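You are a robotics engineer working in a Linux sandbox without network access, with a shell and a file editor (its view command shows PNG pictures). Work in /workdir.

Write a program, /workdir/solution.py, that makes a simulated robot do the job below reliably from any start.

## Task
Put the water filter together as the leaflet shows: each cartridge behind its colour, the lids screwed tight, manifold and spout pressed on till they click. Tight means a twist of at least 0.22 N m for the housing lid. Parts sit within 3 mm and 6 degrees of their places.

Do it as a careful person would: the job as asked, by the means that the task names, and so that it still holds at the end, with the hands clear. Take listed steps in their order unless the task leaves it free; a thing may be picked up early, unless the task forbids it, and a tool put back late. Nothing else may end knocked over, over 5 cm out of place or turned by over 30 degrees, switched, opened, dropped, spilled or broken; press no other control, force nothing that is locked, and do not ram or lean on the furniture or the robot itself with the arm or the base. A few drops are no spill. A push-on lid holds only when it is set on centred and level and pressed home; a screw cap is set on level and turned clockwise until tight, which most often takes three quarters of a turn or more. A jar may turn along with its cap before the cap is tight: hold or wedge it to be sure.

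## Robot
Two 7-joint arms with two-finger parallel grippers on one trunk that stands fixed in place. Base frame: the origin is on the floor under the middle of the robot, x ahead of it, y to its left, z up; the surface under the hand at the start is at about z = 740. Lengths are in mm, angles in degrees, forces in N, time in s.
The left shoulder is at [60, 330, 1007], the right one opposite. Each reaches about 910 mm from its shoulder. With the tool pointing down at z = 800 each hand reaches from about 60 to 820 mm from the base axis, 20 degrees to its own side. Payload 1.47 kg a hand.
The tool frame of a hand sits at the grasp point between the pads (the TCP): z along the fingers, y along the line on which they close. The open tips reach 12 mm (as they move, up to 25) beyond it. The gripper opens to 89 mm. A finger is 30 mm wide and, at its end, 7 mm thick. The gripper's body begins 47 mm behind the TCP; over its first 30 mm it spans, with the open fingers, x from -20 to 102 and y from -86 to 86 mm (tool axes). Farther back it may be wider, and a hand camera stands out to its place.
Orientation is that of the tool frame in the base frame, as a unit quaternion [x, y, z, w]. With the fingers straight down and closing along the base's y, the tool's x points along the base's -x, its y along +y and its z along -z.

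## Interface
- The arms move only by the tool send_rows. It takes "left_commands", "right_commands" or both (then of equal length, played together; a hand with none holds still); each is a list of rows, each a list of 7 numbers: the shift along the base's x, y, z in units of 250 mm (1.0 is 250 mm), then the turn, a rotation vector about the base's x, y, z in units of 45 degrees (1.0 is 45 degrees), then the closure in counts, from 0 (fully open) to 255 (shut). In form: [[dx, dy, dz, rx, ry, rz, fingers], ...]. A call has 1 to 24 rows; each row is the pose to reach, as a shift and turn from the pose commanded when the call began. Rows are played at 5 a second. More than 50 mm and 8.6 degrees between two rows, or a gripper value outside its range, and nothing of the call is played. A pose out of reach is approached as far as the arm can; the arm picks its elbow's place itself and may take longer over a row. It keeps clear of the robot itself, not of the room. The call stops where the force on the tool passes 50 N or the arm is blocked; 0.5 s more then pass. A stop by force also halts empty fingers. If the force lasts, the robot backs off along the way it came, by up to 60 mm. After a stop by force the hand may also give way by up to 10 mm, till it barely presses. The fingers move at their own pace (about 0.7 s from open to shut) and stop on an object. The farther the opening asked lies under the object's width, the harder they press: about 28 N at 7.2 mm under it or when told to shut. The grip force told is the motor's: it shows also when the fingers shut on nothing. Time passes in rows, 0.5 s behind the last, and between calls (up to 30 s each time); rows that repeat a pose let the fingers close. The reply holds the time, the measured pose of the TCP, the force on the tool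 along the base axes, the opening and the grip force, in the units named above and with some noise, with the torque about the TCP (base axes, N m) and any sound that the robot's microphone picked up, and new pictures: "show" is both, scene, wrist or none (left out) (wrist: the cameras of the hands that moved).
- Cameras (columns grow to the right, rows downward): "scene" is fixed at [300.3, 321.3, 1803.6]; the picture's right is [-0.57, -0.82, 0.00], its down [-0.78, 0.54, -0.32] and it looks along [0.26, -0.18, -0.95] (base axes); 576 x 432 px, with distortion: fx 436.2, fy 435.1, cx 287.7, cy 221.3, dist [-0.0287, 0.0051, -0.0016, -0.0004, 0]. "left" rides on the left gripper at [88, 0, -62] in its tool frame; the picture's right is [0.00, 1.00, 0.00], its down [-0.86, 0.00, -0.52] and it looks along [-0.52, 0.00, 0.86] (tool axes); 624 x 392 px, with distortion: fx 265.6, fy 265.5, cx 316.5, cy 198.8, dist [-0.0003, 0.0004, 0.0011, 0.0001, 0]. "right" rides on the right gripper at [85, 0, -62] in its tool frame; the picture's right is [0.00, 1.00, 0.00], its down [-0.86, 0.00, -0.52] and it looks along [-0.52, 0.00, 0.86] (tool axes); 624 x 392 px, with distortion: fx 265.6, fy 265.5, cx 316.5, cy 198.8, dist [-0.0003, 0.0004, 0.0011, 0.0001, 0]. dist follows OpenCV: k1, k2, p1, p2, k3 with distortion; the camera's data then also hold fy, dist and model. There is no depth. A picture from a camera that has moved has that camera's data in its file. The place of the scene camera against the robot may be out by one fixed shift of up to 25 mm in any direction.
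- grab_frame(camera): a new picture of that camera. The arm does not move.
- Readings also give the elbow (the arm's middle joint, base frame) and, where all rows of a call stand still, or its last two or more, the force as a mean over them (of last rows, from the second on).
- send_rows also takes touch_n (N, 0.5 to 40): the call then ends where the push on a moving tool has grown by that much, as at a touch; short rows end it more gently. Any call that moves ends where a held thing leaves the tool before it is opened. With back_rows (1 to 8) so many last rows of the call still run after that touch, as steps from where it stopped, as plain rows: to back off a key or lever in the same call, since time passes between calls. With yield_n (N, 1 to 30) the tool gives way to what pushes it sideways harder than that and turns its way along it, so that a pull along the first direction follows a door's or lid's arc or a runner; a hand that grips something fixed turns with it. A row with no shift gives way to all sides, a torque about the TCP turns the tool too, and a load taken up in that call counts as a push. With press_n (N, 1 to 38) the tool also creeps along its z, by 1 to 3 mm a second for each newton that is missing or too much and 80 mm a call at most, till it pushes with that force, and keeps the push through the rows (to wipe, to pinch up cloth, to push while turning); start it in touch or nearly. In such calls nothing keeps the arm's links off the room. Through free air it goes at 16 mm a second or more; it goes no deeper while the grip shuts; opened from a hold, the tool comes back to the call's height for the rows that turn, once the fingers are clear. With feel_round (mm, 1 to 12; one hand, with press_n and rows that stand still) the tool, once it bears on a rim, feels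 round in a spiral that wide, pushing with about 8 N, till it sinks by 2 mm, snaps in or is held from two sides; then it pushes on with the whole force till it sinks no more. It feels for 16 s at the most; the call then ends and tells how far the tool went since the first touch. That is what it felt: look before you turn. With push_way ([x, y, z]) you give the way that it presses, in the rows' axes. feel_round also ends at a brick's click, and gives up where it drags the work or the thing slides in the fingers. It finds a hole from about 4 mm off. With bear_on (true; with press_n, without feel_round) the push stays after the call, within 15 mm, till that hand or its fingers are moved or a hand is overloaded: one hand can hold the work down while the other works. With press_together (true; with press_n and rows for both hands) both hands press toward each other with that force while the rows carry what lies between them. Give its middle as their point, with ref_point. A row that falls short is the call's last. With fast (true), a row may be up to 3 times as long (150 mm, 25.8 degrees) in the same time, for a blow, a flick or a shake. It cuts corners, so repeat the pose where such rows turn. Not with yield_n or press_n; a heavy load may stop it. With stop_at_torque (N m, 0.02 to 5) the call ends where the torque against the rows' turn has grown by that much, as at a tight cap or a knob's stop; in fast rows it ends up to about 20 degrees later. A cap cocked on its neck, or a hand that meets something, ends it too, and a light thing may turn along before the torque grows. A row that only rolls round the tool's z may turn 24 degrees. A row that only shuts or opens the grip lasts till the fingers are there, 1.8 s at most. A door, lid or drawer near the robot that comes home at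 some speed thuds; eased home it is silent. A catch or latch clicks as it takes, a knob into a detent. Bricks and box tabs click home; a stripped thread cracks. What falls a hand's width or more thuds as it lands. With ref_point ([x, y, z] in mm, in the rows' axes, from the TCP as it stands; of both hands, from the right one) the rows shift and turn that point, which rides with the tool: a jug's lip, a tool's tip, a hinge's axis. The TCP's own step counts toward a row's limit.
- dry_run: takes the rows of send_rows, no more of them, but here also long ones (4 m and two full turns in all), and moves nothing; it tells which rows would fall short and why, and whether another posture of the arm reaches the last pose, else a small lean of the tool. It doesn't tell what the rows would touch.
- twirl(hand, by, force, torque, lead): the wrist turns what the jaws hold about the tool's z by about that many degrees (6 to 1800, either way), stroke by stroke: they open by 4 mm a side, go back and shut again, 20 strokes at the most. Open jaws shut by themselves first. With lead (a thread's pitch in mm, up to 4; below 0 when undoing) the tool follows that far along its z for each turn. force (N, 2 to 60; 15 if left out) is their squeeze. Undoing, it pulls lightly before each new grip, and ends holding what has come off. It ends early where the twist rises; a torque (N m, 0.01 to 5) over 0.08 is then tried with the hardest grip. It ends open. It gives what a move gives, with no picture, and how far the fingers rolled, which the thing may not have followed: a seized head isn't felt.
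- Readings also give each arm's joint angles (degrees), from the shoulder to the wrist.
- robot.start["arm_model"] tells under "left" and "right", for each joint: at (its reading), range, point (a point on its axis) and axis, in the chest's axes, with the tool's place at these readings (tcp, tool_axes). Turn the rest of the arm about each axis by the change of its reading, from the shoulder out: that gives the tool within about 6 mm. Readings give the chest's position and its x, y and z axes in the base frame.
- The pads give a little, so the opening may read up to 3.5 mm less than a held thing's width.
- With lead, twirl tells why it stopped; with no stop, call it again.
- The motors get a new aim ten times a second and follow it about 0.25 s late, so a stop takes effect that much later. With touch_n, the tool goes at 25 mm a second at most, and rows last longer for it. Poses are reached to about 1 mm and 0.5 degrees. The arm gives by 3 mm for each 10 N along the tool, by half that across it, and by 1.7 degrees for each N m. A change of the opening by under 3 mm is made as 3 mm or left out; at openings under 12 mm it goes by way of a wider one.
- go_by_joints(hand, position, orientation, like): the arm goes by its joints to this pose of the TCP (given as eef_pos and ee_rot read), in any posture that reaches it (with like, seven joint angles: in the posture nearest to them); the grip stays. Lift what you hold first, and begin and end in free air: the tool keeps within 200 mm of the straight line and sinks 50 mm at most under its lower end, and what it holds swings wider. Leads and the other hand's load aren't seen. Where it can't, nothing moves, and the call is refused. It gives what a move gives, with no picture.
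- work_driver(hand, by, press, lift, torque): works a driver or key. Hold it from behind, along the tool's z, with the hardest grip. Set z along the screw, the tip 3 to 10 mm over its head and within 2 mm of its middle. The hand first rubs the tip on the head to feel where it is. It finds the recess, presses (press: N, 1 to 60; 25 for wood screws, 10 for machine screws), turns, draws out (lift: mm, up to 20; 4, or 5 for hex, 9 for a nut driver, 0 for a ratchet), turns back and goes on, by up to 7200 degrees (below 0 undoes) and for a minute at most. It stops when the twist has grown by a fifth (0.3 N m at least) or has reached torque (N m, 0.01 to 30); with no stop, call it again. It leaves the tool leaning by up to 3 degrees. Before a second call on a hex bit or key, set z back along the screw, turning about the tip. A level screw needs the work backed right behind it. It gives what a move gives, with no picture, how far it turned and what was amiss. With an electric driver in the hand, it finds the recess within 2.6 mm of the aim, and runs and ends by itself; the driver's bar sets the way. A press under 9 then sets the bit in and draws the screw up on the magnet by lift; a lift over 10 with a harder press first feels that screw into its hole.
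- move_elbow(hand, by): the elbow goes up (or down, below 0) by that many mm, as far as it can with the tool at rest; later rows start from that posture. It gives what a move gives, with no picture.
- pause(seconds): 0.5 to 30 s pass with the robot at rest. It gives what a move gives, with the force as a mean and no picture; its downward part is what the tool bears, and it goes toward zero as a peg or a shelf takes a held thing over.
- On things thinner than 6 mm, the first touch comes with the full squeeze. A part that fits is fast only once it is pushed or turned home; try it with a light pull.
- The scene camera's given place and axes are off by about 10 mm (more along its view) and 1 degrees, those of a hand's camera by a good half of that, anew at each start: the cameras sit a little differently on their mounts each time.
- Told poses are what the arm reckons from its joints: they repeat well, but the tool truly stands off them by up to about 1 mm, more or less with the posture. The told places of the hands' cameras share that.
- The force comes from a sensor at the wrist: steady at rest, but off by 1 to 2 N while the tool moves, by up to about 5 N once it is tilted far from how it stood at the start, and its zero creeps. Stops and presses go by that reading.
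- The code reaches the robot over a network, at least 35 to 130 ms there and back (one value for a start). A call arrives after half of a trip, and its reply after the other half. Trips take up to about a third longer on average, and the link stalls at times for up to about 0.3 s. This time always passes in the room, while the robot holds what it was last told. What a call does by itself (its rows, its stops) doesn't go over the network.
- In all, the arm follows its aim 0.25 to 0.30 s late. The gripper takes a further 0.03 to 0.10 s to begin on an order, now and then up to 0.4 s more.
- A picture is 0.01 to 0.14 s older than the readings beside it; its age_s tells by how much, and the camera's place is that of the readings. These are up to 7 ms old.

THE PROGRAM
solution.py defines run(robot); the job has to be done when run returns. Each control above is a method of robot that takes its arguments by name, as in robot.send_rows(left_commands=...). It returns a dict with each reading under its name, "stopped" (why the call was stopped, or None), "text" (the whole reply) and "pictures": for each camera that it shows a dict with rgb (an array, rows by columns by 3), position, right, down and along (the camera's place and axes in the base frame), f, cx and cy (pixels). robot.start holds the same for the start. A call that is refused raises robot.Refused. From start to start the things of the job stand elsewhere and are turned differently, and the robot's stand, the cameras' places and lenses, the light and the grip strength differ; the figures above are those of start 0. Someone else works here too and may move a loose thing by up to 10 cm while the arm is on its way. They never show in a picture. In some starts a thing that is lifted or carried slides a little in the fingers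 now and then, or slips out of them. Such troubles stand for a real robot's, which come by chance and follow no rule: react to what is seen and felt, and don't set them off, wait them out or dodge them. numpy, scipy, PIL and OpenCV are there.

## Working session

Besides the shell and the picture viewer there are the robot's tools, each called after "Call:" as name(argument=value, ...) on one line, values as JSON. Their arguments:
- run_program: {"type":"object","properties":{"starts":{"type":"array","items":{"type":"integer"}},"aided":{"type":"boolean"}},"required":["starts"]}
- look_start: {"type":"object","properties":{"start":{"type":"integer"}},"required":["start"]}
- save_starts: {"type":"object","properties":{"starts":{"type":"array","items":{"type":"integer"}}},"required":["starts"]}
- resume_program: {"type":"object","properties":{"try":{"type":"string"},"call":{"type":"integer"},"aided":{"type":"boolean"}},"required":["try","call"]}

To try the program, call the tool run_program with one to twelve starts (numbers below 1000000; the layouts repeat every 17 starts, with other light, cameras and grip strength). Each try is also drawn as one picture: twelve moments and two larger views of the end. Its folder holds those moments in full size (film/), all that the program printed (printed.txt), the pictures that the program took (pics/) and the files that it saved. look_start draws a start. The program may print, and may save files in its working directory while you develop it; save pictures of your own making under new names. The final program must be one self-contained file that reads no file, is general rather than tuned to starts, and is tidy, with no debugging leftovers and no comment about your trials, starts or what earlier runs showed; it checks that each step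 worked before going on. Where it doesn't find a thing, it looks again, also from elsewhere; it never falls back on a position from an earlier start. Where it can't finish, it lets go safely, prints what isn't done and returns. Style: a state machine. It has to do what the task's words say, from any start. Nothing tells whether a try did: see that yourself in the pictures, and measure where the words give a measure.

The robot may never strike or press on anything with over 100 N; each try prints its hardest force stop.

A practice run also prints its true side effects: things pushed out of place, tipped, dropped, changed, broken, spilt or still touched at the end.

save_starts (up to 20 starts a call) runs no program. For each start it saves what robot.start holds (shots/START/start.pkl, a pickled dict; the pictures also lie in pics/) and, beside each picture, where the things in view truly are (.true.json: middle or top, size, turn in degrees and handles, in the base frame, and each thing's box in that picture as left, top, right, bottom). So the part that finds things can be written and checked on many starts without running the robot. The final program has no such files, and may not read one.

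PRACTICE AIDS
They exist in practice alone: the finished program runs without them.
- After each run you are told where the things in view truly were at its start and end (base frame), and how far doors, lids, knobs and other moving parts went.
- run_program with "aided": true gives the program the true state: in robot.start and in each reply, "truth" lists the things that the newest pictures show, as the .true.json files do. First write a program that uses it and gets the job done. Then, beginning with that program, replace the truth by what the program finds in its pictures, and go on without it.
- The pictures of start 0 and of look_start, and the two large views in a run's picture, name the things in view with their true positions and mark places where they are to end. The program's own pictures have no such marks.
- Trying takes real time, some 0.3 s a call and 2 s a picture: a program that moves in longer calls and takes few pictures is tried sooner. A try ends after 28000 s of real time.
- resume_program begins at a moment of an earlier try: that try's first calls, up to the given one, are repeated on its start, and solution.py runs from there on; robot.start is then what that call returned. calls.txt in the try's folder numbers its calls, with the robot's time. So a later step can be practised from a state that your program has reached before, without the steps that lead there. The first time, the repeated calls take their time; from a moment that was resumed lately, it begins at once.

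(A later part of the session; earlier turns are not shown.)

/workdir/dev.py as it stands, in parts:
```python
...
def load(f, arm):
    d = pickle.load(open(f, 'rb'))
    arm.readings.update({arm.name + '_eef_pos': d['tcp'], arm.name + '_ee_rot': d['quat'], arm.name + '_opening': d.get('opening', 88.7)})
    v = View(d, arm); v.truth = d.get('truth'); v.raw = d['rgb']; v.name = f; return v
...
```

```bash
cd /workdir && cat src/d_parts.py src/e_plan.py
```

```text
from src.c_base import *  # dev


# ---------------------------------------------------------------------------------------------
# The loose things
# ---------------------------------------------------------------------------------------------

TRAY_FLOOR, TRAY_RIM = TABLE + 6, TABLE + 16


def spots(*outlines):
    return np.vstack(outlines)[:, :3]


def resting(tip, height, axis=Y):
    """A way to rest: tipped about a level axis, with the origin at a height."""
    return Pose(Z * height, turn(axis * tip))


def agreement(views, colour, points):
    """For each row of points, how far those of them that are in sight show a colour."""
    sight, shown = 0, 0
    for view in views:
        at = view.project(points)
        clear = view.sample(view.clear, at)
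        sight, shown = sight + clear.sum(1), shown + (clear * view.sample(view.maps[colour], at)).sum(1)
    return shown / np.maximum(sight, 0.6 * points.shape[1])


class Thing:
    """What a thing looks like.

    rests: the ways in which it may lie. probes: the colours that points of it show, the first
    point being its anchor. spread: how far a fit may move it from where a search put it.
    """
    grid_step, yaw_step = 3.0, 30
    signal = 'vivid'
    spread = (4, 4, 4, 0, 0, 0)
    good_fit = 0.5

    def search(self, views, middle, radius, rests=None):
        """Poses near a place at which the colours fit this thing, the likeliest first."""
        grid = level_grid(np.array([middle[0], middle[1], 0.0]), radius, self.grid_step).reshape(-1, 3)
        (key, anchor), *probes = self.probes
        hits = []
        for rest in rests or self.rests:
            rest = rest + (rest @ anchor[0]) * [-1, -1, 0]
            first = agreement(views, key, grid[:, None] + rest @ anchor)
            for yaw in range(0, 360, self.yaw_step):
                pose = Pose(R=turn(Z * yaw)) @ rest
                places, score = grid[first > 0.45], first[first > 0.45] ** 0.3
                for colour, points in probes:
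                    if len(places):
                        score = score * agreement(views, colour, places[:, None] + pose @ points)
                        places, score = places[score > 0.35], score[score > 0.35]
                hits += [(score[k], pose + places[k]) for k in np.argsort(-score)[:100]]
        best = []
        for _, pose in sorted(hits, key=lambda hit: -hit[0])[:3000]:
            if len(best) < 8 and all(norm((pose.p - other.p)[:2]) > 15 for other in best):
                best.append(pose)
        return best

    def refine(self, pose, views, spread=None):
        return refine(pose, spread or self.spread, self.outline, views, signal=self.signal)

    def is_genuine(self, pose, views):
        return True

    def locate(self, views, guesses):
        """The guesses that are borne out, fitted, the best first."""
        found = []
        for pose, quality in sorted((self.refine(pose, views) for pose in guesses), key=lambda fitted: -fitted[1]):
            if (quality > self.good_fit and self.is_genuine(pose, views)
                    and all(norm(pose.p - other.p) > 30 for other in found)):
                found.append(pose)
        return found


class Tray(Thing):
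    half = 134.5
    rests = (resting(0, TABLE),)
    grid_step, yaw_step = 7.0, 4
    signal = 'tint'
    spread = (5, 5, 0, 0, 0, 2)
    good_fit = 0.4

    def __init__(self):
        def square(half):
            edge = spots(line([-105, half, 10], [105, half, 10], 6))
            return np.vstack([edge @ turn(Z * angle) for angle in range(0, 360, 90)])
        self.probes = (('teal', [(-40, -40, 6)]), ('teal', square(124)), ('not teal', square(147)))

    def outline(self, eye):
        parts = []
        for angle in range(0, 360, 90):
            out, along = heading(angle), heading(angle + 90)
            middle = out * self.half + Z * (0 if eye @ out > self.half else 16)
            parts.append(line(middle - 120 * along, middle + 120 * along, 16))
        return np.vstack(parts)


class Part(Thing):
    """A part of the filter: how it is gripped and where it belongs.

    bulk: balls (x, y, z, radius) that fill it. width: its width in the fingers, which come at it
    opened to `gape` and reach down to `tips_at`. lift: how far it is raised straight up. slack:
    how it may shift in the fingers. seat: its height above the table when it is set on, which it
    comes to from `entry`; home: its height when it is fast.
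    """
    spins = range(0, 360, 15)
    leans = (0, 8, -8, 16, -16, 24, -24, 32, -32)
    round = True
    slack = (3, 0, 3, 0, 4, 0)

    def grips(self, pose, arm):
        """Tool poses that grip it, each with a cost."""
        pad = tip_length(self.width) - 8
        for spin, lean in itertools.product(self.spins, self.leans):
            R = turn(Z * spin) @ turn(Y * lean) @ DOWN
            angle = math.radians(abs(lean))
            middle = Z * (self.tips_at + 8 * math.cos(angle) + 15 * math.sin(angle))
            yield pose @ Pose(middle - pad * R[:, 2], R), abs(lean)

    def held_outline(self, eye):
        return self.outline(eye)

    def seated_outline(self, eye):
        return self.outline(eye)


class Cartridge(Part):
    rests = (resting(0, TABLE + 3),)
    bulk = np.array([(0, 0, z, 18.5) for z in (18.5, 40, 60, 81.5)])
    width, gape, tips_at, lift = 36.4, 56, 85, 120
    entry, seat, home = NECK_TOP, 30.0, 30.0

    def __init__(self, colour):
        self.name, self.colour = f'{colour} cartridge', colour
        self.cap = spots(circle(Z * 100, 12, 8))
        self.probes = (('hole', [(0, 0, 100)]), ('white', self.cap), (colour, self.side(0)))

    @staticmethod
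    def side(facing):
        return spots(*(circle(Z * z, 18, 3, facing, 45) for z in (25, 50, 75)))

    def is_genuine(self, pose, views):
        """Tells the colours apart by how light the body is beside its own cap."""
        view = views[0]
        facing = bearing(pose.inverse() @ view.camera.p)
        cap, body = (np.median(view.sample(view.rgb, view.project(pose @ points)), 0) / view.arm.white
                     for points in (self.cap, self.side(facing)))
        colour = 'orange' if body[0] > 1.6 * body[2] else 'white' if body[1] > 0.7 * cap[1] else 'black'
        return colour == self.colour

    def seated_outline(self, eye):
        return np.vstack([circle(Z * 100, 18.2, 24, bearing(eye) + 180, 105), circle(Z * 100.5, 4.65, 12)])

    def outline(self, eye):
        return np.vstack([self.seated_outline(eye), flanks(Z * 10, 17.9, 75, eye)])

    def held_outline(self, eye):
        return np.vstack([circle(Z * 100.5, 4.65, 12), flanks(Z * 10, 17.9, 60, eye, 12),
                          circle([0, 0, 0], 18.3, 14, bearing(eye), 60)])


class Ring(Part):
    name = 'sealing ring'
    radius = 25.85
    rests = (resting(0, TABLE + 2.5), resting(0, TRAY_FLOOR + 2.5), resting(-10, TABLE + 13),
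             resting(-22, TABLE + 13), resting(-22, TABLE + 18), resting(-32, TABLE + 15))
    wall = spots(circle([0, 0, 0], radius, 24))
    probes = (('red', [(radius, 0, 0)]), ('red', wall[::2]))
    yaw_step = 15
    signal = 'red core'
    spread = (4, 4, 4, 8, 8, 0)
    good_fit = 0.6
    bulk = np.c_[wall, np.full(len(wall), 2.5)]
    width, gape, lift = 8.6, 21, 30
    slack = (1, 0.3, 1.5, 12, 12, 2)
    entry, seat, home = 132.5, 132.5, FLANGE_TOP + 1.5

    def outline(self, eye):
        return circle([0, 0, 0], self.radius, 48)

    def grips(self, pose, arm):
        """One finger inside the ring and one outside, since a grip round it only squashes it."""
        normal, tip = pose.R[:, 2], tip_length(self.gape)
        inward = heading(arm.azimuth(pose.p) + 180)
        ups = [normal] + [unit(Z + inward * slope) for slope in (0.15, 0.3, 0.45)]
        ups += [unit(normal + Z), Z] if pose.tilt > 5 else []
        arc = np.radians(np.arange(-32, 33, 4))
        for spin, up, depth in itertools.product(self.spins, ups, (2.5, 4, 6, 8)):
            out, along = pose.R @ heading(spin), pose.R @ heading(spin + 90)
            wall = pose.p + self.radius * (np.outer(np.cos(arc), out) + np.outer(np.sin(arc), along))
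            across = unit(np.cross(up, along))
            tips = pose.p + self.radius * out - depth * up
            gripped = np.mean((wall - tips) @ up > 2.3)
            twisted = abs(math.degrees(math.asin(across @ normal)))
            if gripped > 0.55 and twisted < 22:
                cost = 30 * (1 - gripped) + twisted + norm(swing(up, normal)) + 2 * abs(depth - 4)
                for y in (across, -across):
                    yield Pose(tips + tip * up, np.c_[np.cross(up, y), y, -up]), cost


class Lid(Part):
    name = 'lid'
    rests = (resting(0, TRAY_FLOOR),)
    probes = (('white', [(0, 0, 49)]), ('blue', spots(circle(Z * 38, 21, 10, 0, 110))),
              ('blue', spots(circle(Z * 8, 27, 5, 0, 50))))
    bulk = np.array([(0, 0, 26, 28)])
    width, gape, tips_at, lift = 56.1, 72, 13, 62
    entry, seat, home = NECK_TOP, 107.8, 100.0

    def outline(self, eye):
        facing = bearing(eye)
        return np.vstack([circle([0, 0, 0], 28, 14, facing, 60), circle(Z * 37, 28, 32),
                          flanks(Z * 5, 28, 27, eye, 4), flanks(Z * 43, 4.9, 6, eye, 3)])


class Manifold(Part):
    name = 'manifold'
    rests = (resting(0, TRAY_FLOOR),)
    probes = (('blue', [(-14, 0, 28)]), ('blue', [(-66.5, 0, 28), (38.5, 0, 28)]),
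              ('white', [(x, y, 28) for x in (-100, -46, 6, 60, 80) for y in (-6, 0, 6)]))
    yaw_step = 2
    spread = (4, 4, 4, 0, 0, 2)
    bulk = np.array([(x, 0, 16, 14) for x in range(-115, 116, 23)] + [(115, 0, 31, 11)])
    spins, round = (0, 180), False
    width, gape, tips_at, lift = 24.1, 35, 9, 65
    entry, seat, home = 153.0, 143.0, 141.0

    def outline(self, eye):
        parts = [circle([115, 0, 41.5], 6.3, 12)]
        for side in (1, -1):
            z = 13 if side * eye[1] > 12 else 28
            parts.append(line([-110, 11.85 * side, z], [100, 11.85 * side, z], 14))
            for x in (-57.8, -5.25, 47.3):
                parts += [line([x - 28, 1.72 * side, 28], [x - 15, 1.72 * side, 28], 3),
                          line([x - 10, 4.7 * side, 28], [x - 4, 1.9 * side, 28], 3),
                          line([x - 11.9, 3 * side, 28], [x - 11.9, 4 * side, 28], 2),
                          line([x - 30, 0.2 * side, 28], [x - 30, 0.6 * side, 28], 2)]
        return np.vstack(parts)


def spout_tube():
    """The middle line of the spout's tube, which bends toward its own x."""
    def bend(x, z, radius, facing):
        return circle([x, z, 0], radius, 5, facing, 45)[:, [0, 2, 1, 3, 5, 4]]
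    return np.vstack([line([0, 0, 54], [0, 0, 70], 5), bend(20, 72, 20, 135),
                      line([23, 0, 92], [53, 0, 92], 7), bend(56, 78, 14, 45),
                      line([70, 0, 76], [70, 0, 69], 3)])


class Spout(Part):
    name = 'spout'
    tube = spout_tube()
    holder = Pose([29, 90, 6], turn(Z * 180))
    spread = (2, 2, 1, 1, 1, 3)
    good_fit = 0.4
    bulk = np.vstack([np.c_[tube[::2, :3], np.full(len(tube[::2]), 5.5)], [(0, 0, 9, 9), (0, 0, 35, 10)]])
    spins, leans, round = (0, 180), (0, 8, -8, 16, -16), False
    width, gape, tips_at, lift = 9.9, 30, 46, 42
    entry, seat, home = 183.0, 170.0, 169.0

    def outline(self, eye):
        aside = np.cross(self.tube[:, 3:], eye - self.tube[:, :3])
        aside = np.c_[5 * aside / np.linalg.norm(aside, axis=1, keepdims=True), 0 * aside]
        return np.vstack([self.tube + aside, self.tube - aside, circle(Z * 45, 9, 16)])
from src.d_parts import *  # dev


# ---------------------------------------------------------------------------------------------
# Keeping clear
# ---------------------------------------------------------------------------------------------
# An obstacle is an upright block with rounded corners: x, y, yaw, half length, half width, radius, top.

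def block(pose, x, y, half_length, half_width, top, radius=0.0):
    return [*(pose @ [x, y, 0])[:2], bearing(pose.R[:, 0]), half_length, half_width, radius, top]


def tray_blocks(tray, rails):
    blocks = [block(tray, 0, 0, 133, 133, TRAY_FLOOR)]
    for side in (133, -133):
        blocks += [block(tray, side, 0, 2, 135, TRAY_RIM), block(tray, 0, side, 135, 2, TRAY_RIM)]
    if rails:
        blocks += [block(tray, 0, y, 114, 2.5, TRAY_FLOOR + 8) for y in (-35, -75)]
    return blocks


def base_blocks(base):
    return ([block(base, 0, -2, 146, 56, TABLE + 34), block(base, RISER_X, AXIS_Y, 0, 0, TABLE + 157, 7)]
            + [block(base, x, AXIS_Y, 0, 0, TABLE + NECK_TOP, 30) for x in SLOTS])


def part_blocks(part, pose):
    return [[x, y, 0, 0, 0, radius, z + 1.15 * radius]
            for (x, y, z), radius in zip(pose @ part.bulk[:, :3], part.bulk[:, 3])]


def side_gaps(blocks, points):
    """The level distance of each point from each block."""
    x, y, yaw, half_length, half_width, radius, _ = np.transpose(blocks)
    dx, dy = points[:, :1] - x, points[:, 1:2] - y
    c, s = np.cos(np.radians(yaw)), np.sin(np.radians(yaw))
    return np.hypot(np.maximum(np.abs(dx * c + dy * s) - half_length, 0),
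                    np.maximum(np.abs(dy * c - dx * s) - half_width, 0)) - radius


def ground(blocks, points, margin=0.0):
    """The height of whatever lies under each point."""
    return np.where(side_gaps(blocks, points) <= margin, np.array(blocks)[:, 6], TABLE).max(1)


def room(blocks, points):
    """How far the points stay beside all blocks that reach up to them."""
    points = points[points[:, 2] < max(block[6] for block in blocks)]
    if not len(points):
        return 50.0
    if points[:, 2].min() < TABLE - 0.3:
        return 0.0
    high = np.array(blocks)[:, 6] > points[:, 2:] + 0.3
    return float(np.where(high, side_gaps(blocks, points), 50.0).min())


@functools.lru_cache
def gripper_points(opening):
    """Points all over the gripper's lower parts, in the tool frame."""
    points = []
    for k, piece in enumerate(gripper_pieces(opening)):
        for a, b in itertools.combinations(piece, 2):
            points.append(np.linspace(a, b, 2 + int(norm(a - b) / (4 if k in (0, 3) else 12))))
    points = np.unique(np.vstack(points).round(1), axis=0)
    return points[points[:, 2] > -125]


def in_range(arm, tool):
    return arm.spare_reach(tool) >= 0 and TWISTS[0] - 0.5 <= arm.twist(tool) <= TWISTS[1]
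```

```bash
cd /workdir && cat src/f_job.py devrun.py dev.py t2.py
```

```text
from src.e_plan import *  # dev


# ---------------------------------------------------------------------------------------------
# The job
# ---------------------------------------------------------------------------------------------

LOOKOUT_HEIGHT = 1070.0
LOOKOUTS = {'left': ((430, 330), (520, 520), (430, 110), (600, 330), (360, 560), (600, 100)),
            'right': ((480, -130), (400, -330), (450, 60), (600, -280))}
LID_TORQUE = 0.32
TRIES = 8


class Step:
    """One part to be put at one place of the base."""

    def __init__(self, part, x, spin=0.0):
        self.part, self.x, self.spin = part, x, spin
        self.tries, self.done = 0, False

    def __str__(self):
        return self.part.name + (f' on housing {SLOTS.index(self.x) + 1}' if self.x in SLOTS else '')

    def place(self, base, height, spin=0.0):
        return base @ Pose([self.x, AXIS_Y, height], turn(Z * (self.spin + spin)))


class Job:
    """A state machine: each state is a method that returns the next one."""

    def __init__(self, robot):
        readings = dict(robot.start)
        self.left, self.right = Arm(robot, 'left', readings), Arm(robot, 'right', readings)
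        self.arm, self.parked = self.left, set()
        self.cartridges = [Cartridge(colour) for colour in ('white', 'black', 'orange')]
        self.ring, self.lid, self.manifold, self.spout = Ring(), Lid(), Manifold(), Spout()
        self.steps = ([Step(cartridge, x) for cartridge, x in zip(self.cartridges, SLOTS)]
                      + [Step(part, x) for part in (self.ring, self.lid) for x in SLOTS]
                      + [Step(self.manifold, RISER_X - 115), Step(self.spout, RISER_X, -90)])
        self.step = self.steps[0]
        self.bases = {}             # the base's pose as each arm sees it
        self.trays = {}             # the trays' poses, by the arm on whose side they stand
        self.loose = {step.part: [] for step in self.steps}
        self.views = []             # the latest pictures of the part to be picked
        self.chosen = None          # that part's pose
        self.held = None            # its pose in the tool while it is in the fingers
        self.shunned = []           # grips that have failed on it

    def run(self):
        state = self.survey
        while state:
            try:
                state = state()
            except Trouble as trouble:
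                print(f'{self.step}: {trouble}')
                state = self.recover

    # ----- what is known of the table -----

    @property
    def part(self):
        return self.step.part

    @property
    def base(self):
        return self.bases.get(self.arm) or next(iter(self.bases.values()))

    def furniture(self):
        """Obstacles other than the loose parts."""
        blocks = base_blocks(self.base)
        for arm, tray in self.trays.items():
            blocks += tray_blocks(tray, rails=arm is self.left)
        for step in self.steps:
            if step.done:
                blocks += part_blocks(step.part, step.place(self.base, step.part.home))
        return blocks

    def obstacles(self, but=None):
        blocks = self.furniture()
        for part, poses in self.loose.items():
            for pose in poses:
                if pose is not but:
                    blocks += part_blocks(part, pose)
        return blocks

    def grounded(self, part, pose):
        """A fitted pose, set right on what carries the part."""
        if part is self.spout:
            return pose
        if part is not self.ring:
            return pose.at_height(ground(self.furniture(), pose.p[None])[0])
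        if pose.tilt < 3.5:
            pose = Pose(pose.p)
        wall = pose @ part.outline(None)[:, :3]
        above = np.min(wall[:, 2] - 2.5 - ground(self.furniture(), wall, 0.5))
        return pose + Z * -np.clip(above, -3, 3)

    def note(self, part, views, middle, radius):
        """Looks for a part in some pictures, and keeps what is found in place of older sightings."""
        if part is self.spout:
            guesses = [tray @ part.holder for tray in self.trays.values()]
        else:
            guesses = part.search(views, middle, radius)
        found = [self.grounded(part, pose) for pose in part.locate(views, guesses)]
        self.loose[part] = found + [pose for pose in self.loose[part]
                                    if all(norm(pose.p - new.p) > 30 for new in found)]
        return found

    def note_tray(self, views):
        """Finds the tray on the working arm's side of the base."""
        tray = Tray()
        middle = self.base @ [-310 * self.arm.side, 0, 0]
        for pose in tray.locate(views, tray.search(views, middle, 170))[:1]:
            quarters = round((bearing(self.base.R[:, 0]) - bearing(pose.R[:, 0])) / 90)
            self.trays[self.arm] = pose @ Pose(R=turn(Z * 90 * quarters))

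    # ----- getting about -----

    def check_hold(self):
        if self.held and abs(self.arm.opening - self.part.width) > 0.45 * self.part.width:
            self.held = None
            raise Trouble('it slipped out of the fingers')

    def go(self, goal):
        arrived = self.arm.go(goal)
        self.check_hold()
        if not arrived or norm(self.arm.pose.p - goal.p) > 12:
            raise Trouble('the arm did not get through')

    def safe_height(self, *tools):
        """The least height at which the hand and its load pass over all that is near their way."""
        if not self.bases:
            return 1000.0
        points = gripper_points(round(self.arm.width if self.held is None else self.part.width))
        if self.held:
            points = np.vstack([points, self.held @ self.part.bulk[:, :3] + np.outer(self.part.bulk[:, 3], Z)])
        hang = max(-np.min(points @ tool.R[2]) for tool in tools)
        way = np.linspace(tools[0].p, tools[-1].p, 20)
        return ground(self.obstacles(), way, 140 if self.held and self.part is self.manifold else 115).max() + hang + 14

    def travel(self, goal):
        """Rises clear of everything, crosses over and comes down on the goal."""
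        arm, here = self.arm, self.arm.pose
        height = self.safe_height(here, goal)
        if here.p[2] < height - 4:
            self.go(arm.within_reach(here.at_height(height)))
        if goal.p[2] < height - 4:
            self.go(arm.within_reach(goal.at_height(height)))
        self.go(goal)

    def hover(self, point, twist=TWISTS[0]):
        return self.arm.within_reach(Pose(point, attitude(self.arm.yaw_for(twist, np.array(point)))))

    def park(self, arm):
        if arm not in self.parked:
            self.arm = arm
            self.travel(self.hover([330, 500 * arm.side, LOOKOUT_HEIGHT], 60))
            self.parked.add(arm)

    def use(self, arm):
        """Makes an arm the working one, with the other out of its way."""
        self.park(self.right if arm is self.left else self.left)
        self.parked.discard(arm)
        self.arm = arm

    def look_out(self, place):
        self.arm.width = FULLY_OPEN
        self.travel(self.hover([*place, LOOKOUT_HEIGHT]))
        return look(self.arm)

    def facing_labels(self, point):
        """The yaw at which the camera stands most nearly on the side of the labels."""
        twist = wrap(self.arm.side * (bearing(self.base.R[:, 1]) - self.arm.azimuth(point)))
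        return self.arm.yaw_for(max(twist, TWISTS[0] + 2), point)

    def look_at_base(self):
        """Measures the base anew from above its labels."""
        arm = self.arm
        for aside in (0, -90, 90):
            point = self.base @ [22 + aside, -20, 200]
            tool = Pose(point, attitude(self.facing_labels(point)))
            self.travel(arm.within_reach(tool.at_height(max(point[2], self.safe_height(tool)))))
            view = look(arm)
            for guess in itertools.chain([self.base], spot_base(view, self.base.p, 250)):
                base, quality = refine(guess, (4, 4, 0, 0, 0, 1.5), label_outline, [view])
                if quality > 0.55:
                    if norm(base.p - self.base.p) > 5:
                        self.bases = {other: base for other in self.bases}
                    self.bases[arm] = base
                    return view
        raise Trouble('the base is not to be seen')

    # ----- planning -----

    def placing_tool(self, arm, held, height):
        """The handiest tool pose that holds the part over its place, or None."""
        best, facing = None, bearing(self.bases[arm].R[:, 1])
        for spin in range(0, 360, 10) if self.part.round else (0,):
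            tool = self.step.place(self.bases[arm], height, spin) @ held.inverse()
            if in_range(arm, tool):
                cost = abs(wrap(yaw_and_lean(tool.R)[0] - facing)) + 3 * max(0, 15 - arm.spare_reach(tool))
                best = min(best or (math.inf,), (cost, spin, tool))
        return best and best[2]

    def plan_grip(self, arm, pose):
        """The best grip on the part for an arm, as (cost, tool pose); None if there is none."""
        part = self.part
        if part is self.lid and arm.spare_reach(Pose(self.step.place(self.base, 150).p, DOWN)) < 0:
            return None
        blocks = np.array(self.obstacles(but=pose) + [block(self.base, 0, 310, 230, 105, TABLE + 270)])
        blocks = blocks[side_gaps(blocks, pose.p[None])[0] < 170]
        points = gripper_points(part.gape)
        options = []
        for tool, cost in part.grips(pose, arm):
            if in_range(arm, tool) and arm.spare_reach(tool + Z * part.lift) >= 0:
                cost += 0.02 * arm.twist(tool) + 0.2 * max(0, 25 - arm.spare_reach(tool))
                cost += 25 * sum(norm(tool.p - old.p) < 12 and abs(tool.R[:, 1] @ old.R[:, 1]) > 0.8
                                 for old in self.shunned)
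                options.append((cost, len(options), tool))
        best = None
        for cost, _, tool in sorted(options):
            if best and cost >= best[0]:
                break
            gap = room(blocks, tool @ points) if len(blocks) else 50.0
            cost += 2 * max(0, 10 - gap)
            if gap > 1.5 and (not best or cost < best[0]) and (
                    part is self.ring or self.placing_tool(arm, tool.inverse() @ pose, part.entry + 12)):
                best = cost, tool
        return best

    # ----- states -----

    def survey(self):
        """Finds the base, calibrates both hand cameras on it and sees what lies around it."""
        for arm, parts in ((self.right, (self.lid, self.manifold, self.spout)),
                           (self.left, (*self.cartridges, self.ring))):
            self.use(arm)
            if arm not in self.bases:
                self.bases[arm] = self.calibrate()
            views = [self.look_out(place) for place in LOOKOUTS[arm.name][:2]]
            self.note_tray(views)
            for view, part in itertools.product(views, parts):
                self.note(part, [view], self.base @ [-250 * arm.side, 0, 0], 380)
        return self.next_step

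    def calibrate(self):
        arm = self.arm
        rough = list(self.bases.values())
        for place in sorted(LOOKOUTS[arm.name], key=lambda place: abs(place[1] - 100)):
            rough = rough or spot_base(self.look_out(place), [550, place[1]], 400)
        if not rough:
            raise Trouble('the base is not to be seen')
        point, ahead = rough[0] @ [22, LABEL_Y, 200], bearing(rough[0].R[:, 1])
        front = arm.yaw_for(max(wrap(arm.side * (ahead - arm.azimuth(point))), TWISTS[0]), point)
        views = []
        for yaw, rise, lean in ((front, 80, 0), (front, -5, 22), (front, 0, 0),
                                (ahead + 90 * arm.side, 0, 0), (ahead + 275 * arm.side, 0, 0)):
            tool = Pose(point + Z * rise - heading(yaw) * (25 + 2.5 * lean), attitude(yaw, -lean * heading(yaw + 90)))
            self.go(arm.within_reach(tool))
            views.append(look(arm))
        base, quality = calibrate(arm, views, rough[0])
        if quality < 0.45:
            raise Trouble('the camera could not be calibrated')
        return base

    def next_step(self):
        for step in self.steps:
            if not step.done:
                self.step, self.shunned = step, []
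                return self.find
        return self.finish

    def find(self):
        """Chooses a part and an arm for it, and looks at the part from close by."""
        plans = [(plan[0], k, arm, pose) for k, (arm, pose) in
                 enumerate(itertools.product((self.left, self.right), self.loose[self.part]))
                 if (plan := self.plan_grip(arm, pose))]
        if plans:
            _, _, arm, pose = min(plans)
        elif self.loose[self.part]:
            pose = self.loose[self.part][0]
            arm = self.left if pose.p[1] > 0 else self.right
        else:
            return self.sweep
        self.use(arm)
        arm.width = FULLY_OPEN
        point = np.array([*pose.p[:2], max(block[6] for block in part_blocks(self.part, pose)) + 90])
        point[2] = max(point[2], self.safe_height(Pose(point, DOWN)))
        self.views = []
        for twist in (TWISTS[0], 110) if self.part in (self.ring, self.spout) else (TWISTS[0],):
            self.travel(self.hover(point, twist))
            self.views.append(look(arm))
        self.loose[self.part].remove(pose)
        found = self.note(self.part, self.views, pose.p, 140)
        if not found:
            raise Trouble('it is not where it was seen')
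        self.chosen = min(found, key=lambda new: norm(new.p - pose.p))
        if norm(self.chosen.p - pose.p) > 30:
            raise Trouble('it is not where it was seen')
        return self.pick

    def sweep(self):
        """Looks all over the table for the part."""
        first = self.left if self.part in (*self.cartridges, self.ring) else self.right
        for arm in (first, self.right if first is self.left else self.left):
            self.use(arm)
            for place in LOOKOUTS[arm.name]:
                view = self.look_out(place)
                if self.part is self.spout and arm is self.right:
                    self.note_tray([view])
                if self.note(self.part, [view], [place[0] + 120, place[1]], 380):
                    return self.find
        raise Trouble('it is nowhere to be seen')

    def pick(self):
        arm, part, pose = self.arm, self.part, self.chosen
        plan = self.plan_grip(arm, pose)
        if not plan:
            raise Trouble('there is no way to grip it')
        tool = plan[1]
        top = max(block[6] for block in part_blocks(part, pose))
        rise = Z * (top + 12 - np.min((tool @ gripper_points(part.gape))[:, 2]))
        self.travel(arm.within_reach(tool + rise))
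        view = look(arm)
        if part.refine(pose, [view], (1, 1, 1, 1, 1, 1))[1] < 0.6 * part.good_fit:
            raise Trouble('it is not where it was seen')
        grip = pose.inverse() @ tool
        pose = self.grounded(part, part.refine(pose, self.views + [view])[0])
        tool = pose @ grip if part is not self.ring else tool + (pose @ grip).p - tool.p
< truncated lines 331-343 >
... close on it')
        self.held = self.centred(arm.pose.inverse() @ pose)
        self.loose[part].remove(self.chosen)
        self.go(arm.pose + Z * part.lift)
        return self.align

    def centred(self, held):
        """Where a part is in the tool once the fingers have drawn it between them."""
        if self.part is self.ring:
            return held + Y * (np.sign(held.p[1]) * 24.1 - held.p[1])
        squared = Pose(held.p, turn(swing(held.R[:, 2], unit(held.R[:, 2] * [1, 0, 1]))) @ held.R)
        if not self.part.round:
            squared.R = turn(swing(squared.R[:, 0], unit(squared.R[:, 0] * [1, 0, 1]))) @ squared.R
        return squared + Y * -held.p[1]

    def measure_hold(self, view):
        """Sees how the part sits in the fingers."""
        part, pads = self.part, Pose(Z * (tip_length(self.part.width) - 6))

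        def moved(x):
            return pads.nudged(x) @ pads.inverse() @ self.held

        x, quality = fit(lambda x, _: self.arm.camera.inverse() @ moved(x), part.slack, part.held_outline,
                         [view], (8, 5, 3, 2, 2), part.signal)
        self.held = moved(x)

    def align(self):
        """Brings the part just over its place."""
        arm, part = self.arm, self.part
        self.measure_hold(self.look_at_base())
        if part is self.ring and norm(swing(self.held.R[:, 2], -Z)) > 9:
            return self.lay_flat
        for first in (True, False):
            tool = self.placing_tool(arm, self.held, part.entry + 10)
            if not tool:
                raise Trouble('its place is out of reach')
            if first:
                self.travel(tool)
                self.measure_hold(look(arm))
        arm.settle(tool, self.held.p)
        self.check_hold()
        return self.set_on

    def lay_flat(self):
        """Lays a ring that sits askew in the fingers on a free spot, to grip it anew."""
        arm = self.arm
        tray = self.trays.get(self.left)
        if not tray:
            raise Trouble('there is no place to put it down')
        places = tray @ [(x, y, 6) for x in range(-80, 81, 20) for y in (30, 50, 70)]
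        blocks = [block for block in self.obstacles() if block[6] > TRAY_FLOOR]
        place = max(places, key=lambda p: min(side_gaps(blocks, p[None]).min(), 70 + min(0, arm.spare_reach(Pose(p + Z * 60, DOWN)))))
        tool = self.hover(place, 90)
        points = np.vstack([gripper_points(9), self.held @ self.part.wall])
        tool = tool + (place - tool @ self.held.p) * [1, 1, 0]
        tool = tool + Z * (TRAY_FLOOR + 5 - np.min((tool @ points)[:, 2]))
        self.travel(tool + Z * 15)
        arm.lower(tool, 2)
        self.let_go()
        self.loose[self.part].append(Pose(place + Z * 2.5))
        self.shunned = []
        return self.find

    def let_go(self):
        self.arm.set_width(self.part.gape)
        self.held = None
        self.go(self.arm.within_reach(self.arm.pose + Z * 30))

    def set_on(self):
        """Lowers the part onto its place; where it meets a rim, tries a little to the side."""
        arm, part = self.arm, self.part
        over = arm.pose
        seat = over + Z * (TABLE + part.seat - (over @ self.held.p)[2])
        if part is self.ring:
            arm.lower(seat + Z * -2, 2, 1.5)
            self.check_hold()
            self.let_go()
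            return self.check
        inside = seat + Z * max(part.entry - part.seat - 10, -2)
        for aside in (0 * X, X, -X, Y, -Y, X + Y, -X - Y, X - Y, Y - X):
            arm.lower(inside + 1.3 * aside, 3)
            self.check_hold()
            if (arm.pose @ self.held.p)[2] < TABLE + part.entry - 2.5:
                break
            self.go(over)
        else:
            raise Trouble('it does not go on')
        if arm.lower(arm.pose.at_height(seat.p[2] - 2), 6, 4) > 5:
            raise Trouble('it does not go down')
        return {self.lid: self.screw, self.manifold: self.press, self.spout: self.press}.get(part, self.release)

    def release(self):
        self.let_go()
        return self.check

    def screw(self):
        arm = self.arm
        foot = arm.pose @ self.held.p
        if norm(yaw_and_lean(arm.pose.R)[1]) > 1.5 or norm(self.held.p[:2]) > 1.5:
            self.let_go()
            point = self.step.place(self.base, foot[2] - TABLE + self.part.tips_at + tip_length(self.part.width)).p
            self.go(self.hover(point + Z * 25, 90))
            arm.settle(self.hover(point, 90))
        self.held = None
        for _ in range(3):
            reply = arm.command('twirl', hand=arm.name, by=1100, force=25, torque=LID_TORQUE, lead=3)
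            if reply['stopped']:
                break
        self.let_go()
        if 'torque asked' not in str(reply['stopped']):
            raise Trouble('it did not come tight')
        return self.check

    def press(self):
        if not self.arm.press():
            raise Trouble('it did not click')
        return self.release

    def check(self):
        """Looks whether the part is where it belongs."""
        arm, part = self.arm, self.part
        arm.width = FULLY_OPEN
        self.go(arm.within_reach(arm.pose + Z * 25))
        home = self.step.place(self.base, part.home)
        pose, quality = refine(home, (2, 2, 2, 2, 2, 0 if part.round else 2), part.seated_outline,
                               [look(arm)], signal=part.signal)
        self.step.done = True
        return self.next_step

    def recover(self):
        """Frees the hand and tries the step again, a limited number of times."""
        self.step.tries += 1
        if self.held:
            return self.finish
        self.arm.set_width(max(self.arm.width, self.part.gape))
        self.arm.go(self.arm.within_reach(self.arm.pose + Z * 40))
        if self.step.tries >= TRIES:
            return self.finish
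        return self.find if len(self.bases) == 2 else self.survey

    def finish(self):
        for arm in (self.arm, self.left, self.right):
            self.park(arm)
        undone = [str(step) for step in self.steps if not step.done]
        print('Not done: ' + ', '.join(undone) if undone else 'The water filter is put together.')


def run(robot):
    Job(robot).run()
# dev wrapper: logs states, saves views with truth
import sys, pickle, time
sys.path.insert(0, '/workdir')
import src.f_job as J, src.b_vision as V
from src.f_job import *
np.set_printoptions(suppress=True, linewidth=200, precision=1)
LOG = open('log.txt', 'w')
def log(*a): print(*a, file=LOG, flush=True)
class Spy:
    def __init__(s, robot): s.r = robot; s.start = robot.start; s.Refused = robot.Refused; s.n = 0; s.truth = None; s.t = 0
    def __getattr__(s, name):
        f = getattr(s.r, name)
        def g(**kw):
            r = f(**kw); s.n += 1; s.t = r.get('time', s.t)
            if name == 'grab_frame': s.truth = r.get('truth')
            if r.get('heard'): log(f'   #{s.n} heard', r['heard'])
            if r['stopped'] and 'touch_n' not in kw: log(f'   #{s.n} {name} stopped:', r['stopped'][:110], r.get('fingers rolled', ''))
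            if 'out of reach' in r['text']: log(f'   #{s.n} short', r.get('left_joint angles'), r.get('right_joint angles'))
            return r
        return g
def tru(job, p, dz=0):
    T = job.left.robot.truth
    key = {'white cartridge': 'sediment', 'black cartridge': 'carbon', 'orange cartridge': 'mineral', 'lid': 'housing lid'}.get(job.part.name, job.part.name)
    T = [t for t in T or [] if key in t['name']]
    if not T: return ''
    c = p @ {'Cartridge': [0, 0, 50], 'Ring': [0, 0, 0], 'Lid': [0, 0, 26.5], 'Manifold': [0, 0, 21], 'Spout': [33, 0, 49.3]}[type(job.part).__name__]
    t = min(T, key=lambda t: norm(c - t['centre']))
    return f"err {c - t['centre']} tilt {p.tilt:.1f}/{t['tilt']}"
def run(robot, skip=(), stop=None):
    spy = Spy(robot); job = Job(spy); k = [0]
    def look(arm):
        pic = spy.grab_frame(camera=arm.name)['pictures'][arm.name]; v = View(pic, arm); k[0] += 1
        d = dict(pic); d.update(tcp=arm.pose.p, quat=arm.read('ee_rot'), arm=arm.name, opening=arm.opening, truth=spy.truth, camera=arm.camera, white=arm.white, held=job.held, part=job.part.name, state=job.now, base=job.bases.get(arm), x=job.step.x)
        pickle.dump(d, open(f'v{spy.n:04d}_{job.now}_{job.part.name.split()[0]}.pkl', 'wb')); return v
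    J.look = look
    for name in ('survey', 'find', 'sweep', 'pick', 'align', 'lay_flat', 'set_on', 'screw', 'press', 'check', 'recover', 'finish', 'stand_up', 'level_ring', 'put_back'):
        if not hasattr(job, name): continue
        def wrap_(f, name=name):
            def g():
                job.now = name; log(f'#{spy.n} {spy.t:.0f}s {name} [{job.step}]')
                try: nxt = f()
                except Trouble as e: log('   TROUBLE', e, job.arm.name, job.arm.pose.p, job.arm.opening); raise
                a = job.arm
                if name == 'survey': log('  ', {p.name: [q.p.round().tolist() for q in v] for p, v in job.loose.items()}, [t.p for t in job.trays.values()])
                if name == 'find' and job.chosen: log('  ', a.name, job.chosen.p, tru(job, job.chosen))
                if name == 'pick': log('   tool', job.shunned[-1].p, 'lean', yaw_and_lean(job.shunned[-1].R)[1], 'twist', round(a.twist(job.shunned[-1])), 'opening', a.opening, 'held', job.held.p)
                if name == 'set_on' and job.held: log('   foot', a.pose @ job.held.p - job.step.place(job.base, job.part.seat).p)
                if name == 'check': log('  ', tru(job, job.step.place(job.base, job.part.home)))
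                if name == 'check' and stop and stop(job): return job.finish
                return nxt
            return g
        setattr(job, name, wrap_(getattr(job, name)))
    mh = job.measure_hold
    def measure_hold(view):
        h0 = job.held; r = mh(view); h = job.held
        log('   hold', h.p, 'd', h.p - h0.p, turn_vector(h.R @ h0.R.T), 'before', tru(job, view.tool @ h0), 'after', tru(job, view.tool @ h), r if r is not None else ''); return r
    job.measure_hold = measure_hold
    job.steps = [s for i, s in enumerate(job.steps) if i not in skip]
    job.now = ''; job.run()
import pickle, glob, os, time
from src.f_job import *
DATA = {8: 'runs/019_start8', **{s: f'runs/020_start{s}' for s in (1, 3, 6, 9, 11, 12, 14)}}
def load(f, arm):
    d = pickle.load(open(f, 'rb'))
    arm.readings.update({arm.name + '_eef_pos': d['tcp'], arm.name + '_ee_rot': d['quat'], arm.name + '_opening': d.get('opening', 88.7)})
    v = View(d, arm); v.truth = d.get('truth'); v.raw = d['rgb']; v.name = f; return v
def true(v, name): return [t for t in v.truth if name in t['name']]
def draw(v, pts, sc=3, pad=15, box=None, col=(0, 255, 255), cam=False):
    uv = v.pixels(pts[:, :3]) if cam else v.project(pts[:, :3])
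    lo = np.clip(uv.min(0) - pad, 0, [600, 370]).astype(int); hi = np.clip(uv.max(0) + pad, lo + 10, [624, 392]).astype(int)
    if box: lo, hi = np.array(box[:2]), np.array(box[2:])
    im = cv2.resize(np.clip(v.raw[lo[1]:hi[1], lo[0]:hi[0], ::-1] * 1.3, 0, 255).astype(np.uint8), None, fx=sc, fy=sc, interpolation=cv2.INTER_CUBIC)
    for u in uv: cv2.circle(im, tuple(int(k) for k in ((u - lo + .5) * sc - .5)), 1, col, -1)
    return np.ascontiguousarray(im[::-1, ::-1])
def sheet(ims, cols, out='tmp/a.png'):
    H = max(i.shape[0] for i in ims); W = max(i.shape[1] for i in ims)
    ims = [cv2.copyMakeBorder(i, 0, H - i.shape[0], 0, W - i.shape[1], 0) for i in ims]
    while len(ims) % cols: ims.append(np.zeros_like(ims[0]))
    cv2.imwrite(out, np.vstack([np.hstack(ims[i:i + cols]) for i in range(0, len(ims), cols)]))
def shown(pose, outline, v):
    return pose @ outline(pose.inverse() @ v.camera.p)[:, :3]
def rect(v, O, A, B, ar, br, sc=4, grid=10):
    a = np.arange(ar[0], ar[1], 1 / sc); b = np.arange(br[1], br[0], -1 / sc)
    P = np.array(O, float) + a[None, :, None] * np.array(A, float) + b[:, None, None] * np.array(B, float)
    uv = v.project(P).astype(np.float32)
    im = np.ascontiguousarray(np.clip(cv2.remap(v.raw, uv, None, cv2.INTER_CUBIC)[:, :, ::-1] * 1.3, 0, 255).astype(np.uint8))
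    for t in range(int(np.ceil(ar[0] / grid) * grid), ar[1], grid):
        x = int((t - ar[0]) * sc); cv2.putText(im, str(t), (x - 10, 10), 0, 0.35, (0, 255, 255), 1)
        for w in range(int(np.ceil(br[0] / grid) * grid), br[1], grid):
            y = int((br[1] - w) * sc); cv2.drawMarker(im, (x, y), (0, 0, 255), cv2.MARKER_CROSS, 3, 1); cv2.putText(im, str(w), (0, y + 4), 0, 0.35, (0, 255, 255), 1)
    return im
def setup(s, h):
    cal = pickle.load(open('tmp/cal.pk', 'rb')); arm = Arm(None, h, {}); arm.camera, base = cal[s, h][:2]
    if len(cal[s, h]) > 2: arm.white = cal[s, h][2]
    return arm, base, lambda n: load(f'{DATA[s]}/{h[0]}_{n}.pkl', arm)
def tpose(t, z): return Pose([*t['centre'][:2], z], turn(Z * t['yaw']))
_T = {}
def true(v, name):
    d = os.path.dirname(v.name)
    if d not in _T: _T[d] = pickle.load(open(d + '/r_sp1.pkl', 'rb'))['truth'] if os.path.exists(d + '/r_sp1.pkl') else None
    return [t for t in _T[d] or v.truth if name in t['name']]
def dims(model, g0, gs, pose, spread, views, signal):
    g0 = np.array(g0, float); gs = np.array(gs, float); g = g0.copy(); sp = np.array(spread, float)
    for reach in (4, 2, 1.5):
        obs = []
        for v in views:
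            pl = v.camera.inverse() @ pose; eye = pl.inverse().p; o = model(g, eye)
            p, at, ac, _ = find_edges(v, pl, o, reach, signal); obs.append((eye, [np.flatnonzero((o[:, :3] == q).all(1))[0] for q in p], at, ac))
        r = lambda y: np.concatenate([((v.project(pose.nudged(y[:6] * sp) @ model(g0 + y[6:] * gs, e)[i, :3]) - at) * ac).sum(1) for v, (e, i, at, ac) in zip(views, obs)] + [y * .2])
        sol = least_squares(r, np.zeros(6 + len(g0)), loss='cauchy', f_scale=.4); pose = pose.nudged(sol.x[:6] * sp); g = g0 + sol.x[6:] * gs
    return g, pose, np.mean(abs(sol.fun) < .7)
np.set_printoptions(suppress=True, linewidth=200)
from dev import *
def rep(th,views,mid,rad,tn,dz):
    th.good_fit=0.2; G=th.search(views,mid,rad); F=th.locate(views,G); T=true(views[0],tn); o=[]
    for p in F:
        q=th.refine(p,views)[1]; c=p@[0,0,dz]; e=min(norm(c-t['centre']) for t in T)
        if q>.4 or e<25: o.append(f"{q*100:.0f}"+(f':{e:.0f}' if e<25 else 'F'))
    return ' '.join(o)
for s in DATA:
    arm,base,L=setup(s,'left'); print(s,end=' ')
    vs=[L('sv1'),L('sv2')]; print('tray',rep(Tray(),vs,base@[-310,0,0],170,'cartridge tray',8),end=' ')
    for v in vs: print('||',' | '.join([rep(Cartridge(c),[v],[580,380],400,k,50) for c,k in(('white','sediment'),('black','carbon'),('orange','mineral'))]),end=' ')
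    arm,base,L=setup(s,'right'); vs=[L('sv0'),L('sv1')]; print('tray',rep(Tray(),vs,base@[310,0,0],170,'lid tray',18),end=' ')
    for v in vs: print('||',' | '.join([rep(Lid(),[v],[560,-220],300,'housing lid',26.5),rep(Manifold(),[v],[560,-220],300,'manifold',21)]),end=' ')
    print()
```

```bash
cd /workdir && sed -n 325,350p src/f_job.py && cat show.py && (time python t2.py) 2>&1 | tail -15; cat shots/0/*scene*.true.json | head -c 3500; ls shots
```

```text
        view = look(arm)
        if part.refine(pose, [view], (1, 1, 1, 1, 1, 1))[1] < 0.6 * part.good_fit:
            raise Trouble('it is not where it was seen')
        grip = pose.inverse() @ tool
        pose = self.grounded(part, part.refine(pose, self.views + [view])[0])
        tool = pose @ grip if part is not self.ring else tool + (pose @ grip).p - tool.p
        arm.set_width(part.gape)
        self.shunned.append(tool)
        arm.settle(tool + rise)
        if part is self.ring:
            arm.settle(tool + tool.R[:, 2] * -9)
            missing = arm.lower(tool + tool.R[:, 2] * 1.5, 2, 1.2) - 1.5
        else:
            missing = arm.lower(tool, 3, 4)
        if missing > 2.5:
            raise Trouble('the fingers met something on their way down')
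        arm.set_width(0)
        if abs(arm.opening - part.width) > 3.5:
            raise Trouble('the fingers did not close on it')
        self.held = self.centred(arm.pose.inverse() @ pose)
        self.loose[part].remove(self.chosen)
        self.go(arm.pose + Z * part.lift)
        return self.align

    def centred(self, held):
        """Where a part is in the tool once the fingers have drawn it between them."""
import sys,pickle,cv2,numpy as np
# usage: show.py out scale cols file[:x0,y0,x1,y1] ...
out,sc,cols=sys.argv[1],float(sys.argv[2]),int(sys.argv[3]); ims=[]
for a in sys.argv[4:]:
    f,*c=a.split(':')
    im=pickle.load(open(f,'rb'))['rgb'][:,:,::-1] if f.endswith('pkl') else cv2.imread(f)
    if c and c[0]:
        x0,y0,x1,y1=map(int,c[0].split(',')); im=im[y0:y1,x0:x1]
    if len(c)>1: im=im[::-1,::-1]
    ims.append(cv2.resize(np.ascontiguousarray(im),None,fx=sc,fy=sc,interpolation=cv2.INTER_CUBIC if sc>1 else cv2.INTER_AREA))
H=max(i.shape[0] for i in ims);W=max(i.shape[1] for i in ims)
ims=[cv2.copyMakeBorder(i,0,H-i.shape[0],0,W-i.shape[1],0) for i in ims]
while len(ims)%cols: ims.append(np.zeros_like(ims[0]))
cv2.imwrite(out,np.vstack([np.hstack(ims[i:i+cols]) for i in range(0,len(ims),cols)]))
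8 tray 46:1 47F || 96:6 44F 45F 44F | 98:4 | 100:5 || 90:2 44F 40F | 98:4 | 100:3 tray 52:3 || 98:2 97:2 92:3 42F |  || 95:1 95:3 87:1 |  
1 tray 72:2 55F || 98:3 53F 54F 44F 40F | 85:3 | 92:5 || 94:3 58F 52F 46F 42F |  | 98:2 tray 46:2 || 95:1 92:1 92:1 42F | 78:1 47F || 98:2 97:2 92:2 | 88:2 64F 51F 44F 
3 tray 75:3 || 90:4 50F 40F 40F 44F 42F | 85:4 | 88:5 || 96:2 42F | 79:5 | 90:4 tray 52:2 42F || 92:1 78:2 73:1 43F |  || 95:1 87:1 82:1 57F |  
6 tray 82:1 || 96:5 54F 52F 61F 44F 42F | 98:3 |  || 100:1 | 90:1 | 96:4 tray 69:2 70F || 98:2 95:1 92:2 | 72:2 45F || 95:2 88:3 83:1 | 85:1 
9 tray 56:2 || 96:4 46F 41F 42F | 96:5 | 100:4 || 94:1 | 92:3 | 98:4 tray 75F 67:5 41F || 94:1 88:1 85:1 | 72:1 56F || 92:2 85:2 70:0 | 79:1 57F 53F 
11 tray 70:1 || 92:4 46F 42F | 94:4 | 100:2 || 92:1 46F | 88:3 | 100:2 tray 51F 41:1 || 93:1 92:1 80:1 43F | 76:1 58F 53F || 92:1 88:1 87:1 | 83:1 65F 62F 
12 tray 55:1 || 98:4 48F 40F 44F | 98:5 | 98:7 || 98:2 41F 52F | 73:5 | 98:5 tray 44:2 || 97:2 95:1 90:3 | 72:2 42F || 95:1 95:1 92:1 | 82:0 
14 tray 73:1 || 87:3 46F 44F 42F 49F 50F 42F | 100:6 | 94:5 || 50F 54F 42F |  | 100:2 tray 61:2 60F || 95:1 90:1 88:1 | 82:0 59F 56F 42F || 95:1 92:1 93:1 | 82:2 75F 42F 

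real	0m15.879s
user	0m15.867s
sys	0m0.124s
0
1
10
11
12
13
14
15
16
2
3
4
5
6
7
8
9cat: 'shots/0/*scene*.true.json': No such file or directory
```

View /workdir/start0/pics/000_scene.png

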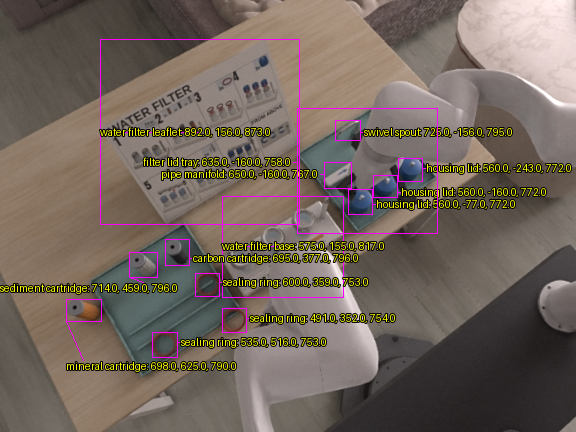

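```bash
cd /workdir && python show.py tmp/a.png 1 2 runs/019_start8/r_sv1.pkl::r runs/020_start3/r_sv1.pkl::r runs/020_start9/r_sv1.pkl::r runs/020_start11/r_sv1.pkl::r; ls runs/020_start3 | tr '\n' ' '; python - <<'E'
import pickle
d=pickle.load(open('/workdir/runs/020_start3/r_sp1.pkl','rb'))
for t in d['truth']: print(t)
E
```

```text
calls.txt film film.png l_cal0.pkl l_cal1.pkl l_cal2.pkl l_cal3.pkl l_cal4.pkl l_car0.pkl l_car1.pkl l_min0.pkl l_min1.pkl l_ring00.pkl l_ring01.pkl l_ring10.pkl l_ring11.pkl l_ring20.pkl l_ring21.pkl l_sed0.pkl l_sed1.pkl l_sv0.pkl l_sv1.pkl l_sv2.pkl pics printed.txt r_cal0.pkl r_cal1.pkl r_cal2.pkl r_cal3.pkl r_cal4.pkl r_lid0.pkl r_lid1.pkl r_man0.pkl r_man1.pkl r_sp0.pkl r_sp1.pkl r_sv0.pkl r_sv1.pkl solution.py {'name': 'water filter base', 'centre': [572.0, 159.0, 817.0], 'size': [290.0, 116.0, 153.0], 'yaw': -94.0, 'tilt': 0, 'foot_top_z': [740.0, 893.0]}
{'name': 'sediment cartridge', 'centre': [632.0, 481.0, 796.0], 'size': [37.0, 37.0, 100.0], 'yaw': -70.0, 'tilt': 0, 'foot_top_z': [746.0, 846.0]}
{'name': 'sealing ring', 'centre': [636.0, 635.0, 742.0], 'size': [57.0, 57.0, 5.0], 'yaw': 162.0, 'tilt': 0, 'foot_top_z': [740.0, 745.0]}
{'name': 'carbon cartridge', 'centre': [628.0, 365.0, 796.0], 'size': [37.0, 37.0, 100.0], 'yaw': 31.0, 'tilt': 0, 'foot_top_z': [746.0, 846.0]}
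{'name': 'sealing ring', 'centre': [763.0, 517.0, 742.0], 'size': [57.0, 57.0, 5.0], 'yaw': -46.0, 'tilt': 0, 'foot_top_z': [740.0, 745.0]}
{'name': 'mineral cartridge', 'centre': [645.0, 543.0, 796.0], 'size': [37.0, 37.0, 100.0], 'yaw': -90.0, 'tilt': 0, 'foot_top_z': [746.0, 846.0]}
{'name': 'sealing ring', 'centre': [501.0, 584.0, 758.0], 'size': [57.0, 57.0, 5.0], 'yaw': -178.0, 'tilt': 3, 'foot_top_z': [754.0, 762.0]}
{'name': 'housing lid', 'centre': [489.0, -89.0, 772.0], 'size': [56.0, 56.0, 53.0], 'yaw': 84.0, 'tilt': 0, 'foot_top_z': [746.0, 799.0]}
{'name': 'housing lid', 'centre': [507.0, -166.0, 772.0], 'size': [56.0, 56.0, 53.0], 'yaw': -89.0, 'tilt': 0, 'foot_top_z': [746.0, 799.0]}
{'name': 'housing lid', 'centre': [508.0, -249.0, 772.0], 'size': [56.0, 56.0, 53.0], 'yaw': -89.0, 'tilt': 0, 'foot_top_z': [746.0, 799.0]}
{'name': 'pipe manifold', 'centre': [597.0, -164.0, 767.0], 'size': [256.0, 24.0, 42.0], 'yaw': -89.0, 'tilt': 0, 'foot_top_z': [746.0, 788.0]}
{'name': 'swivel spout', 'centre': [672.0, -159.0, 795.0], 'size': [18.0, 84.0, 99.0], 'yaw': -179.0, 'tilt': 1, 'foot_top_z': [745.0, 845.0]}
{'name': 'cartridge tray', 'centre': [585.0, 460.0, 748.0], 'size': [270.0, 270.0, 16.0], 'yaw': -90.0, 'tilt': 0, 'foot_top_z': [740.0, 756.0]}
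{'name': 'filter lid tray', 'centre': [582.0, -165.0, 758.0], 'size': [270.0, 270.0, 36.0], 'yaw': -89.0, 'tilt': 0, 'foot_top_z': [740.0, 776.0]}
{'name': 'water filter leaflet', 'centre': [870.0, 177.0, 873.0], 'size': [420.0, 193.0, 265.0], 'yaw': -96.0, 'tilt': 0, 'foot_top_z': [740.0, 1005.0]}
```

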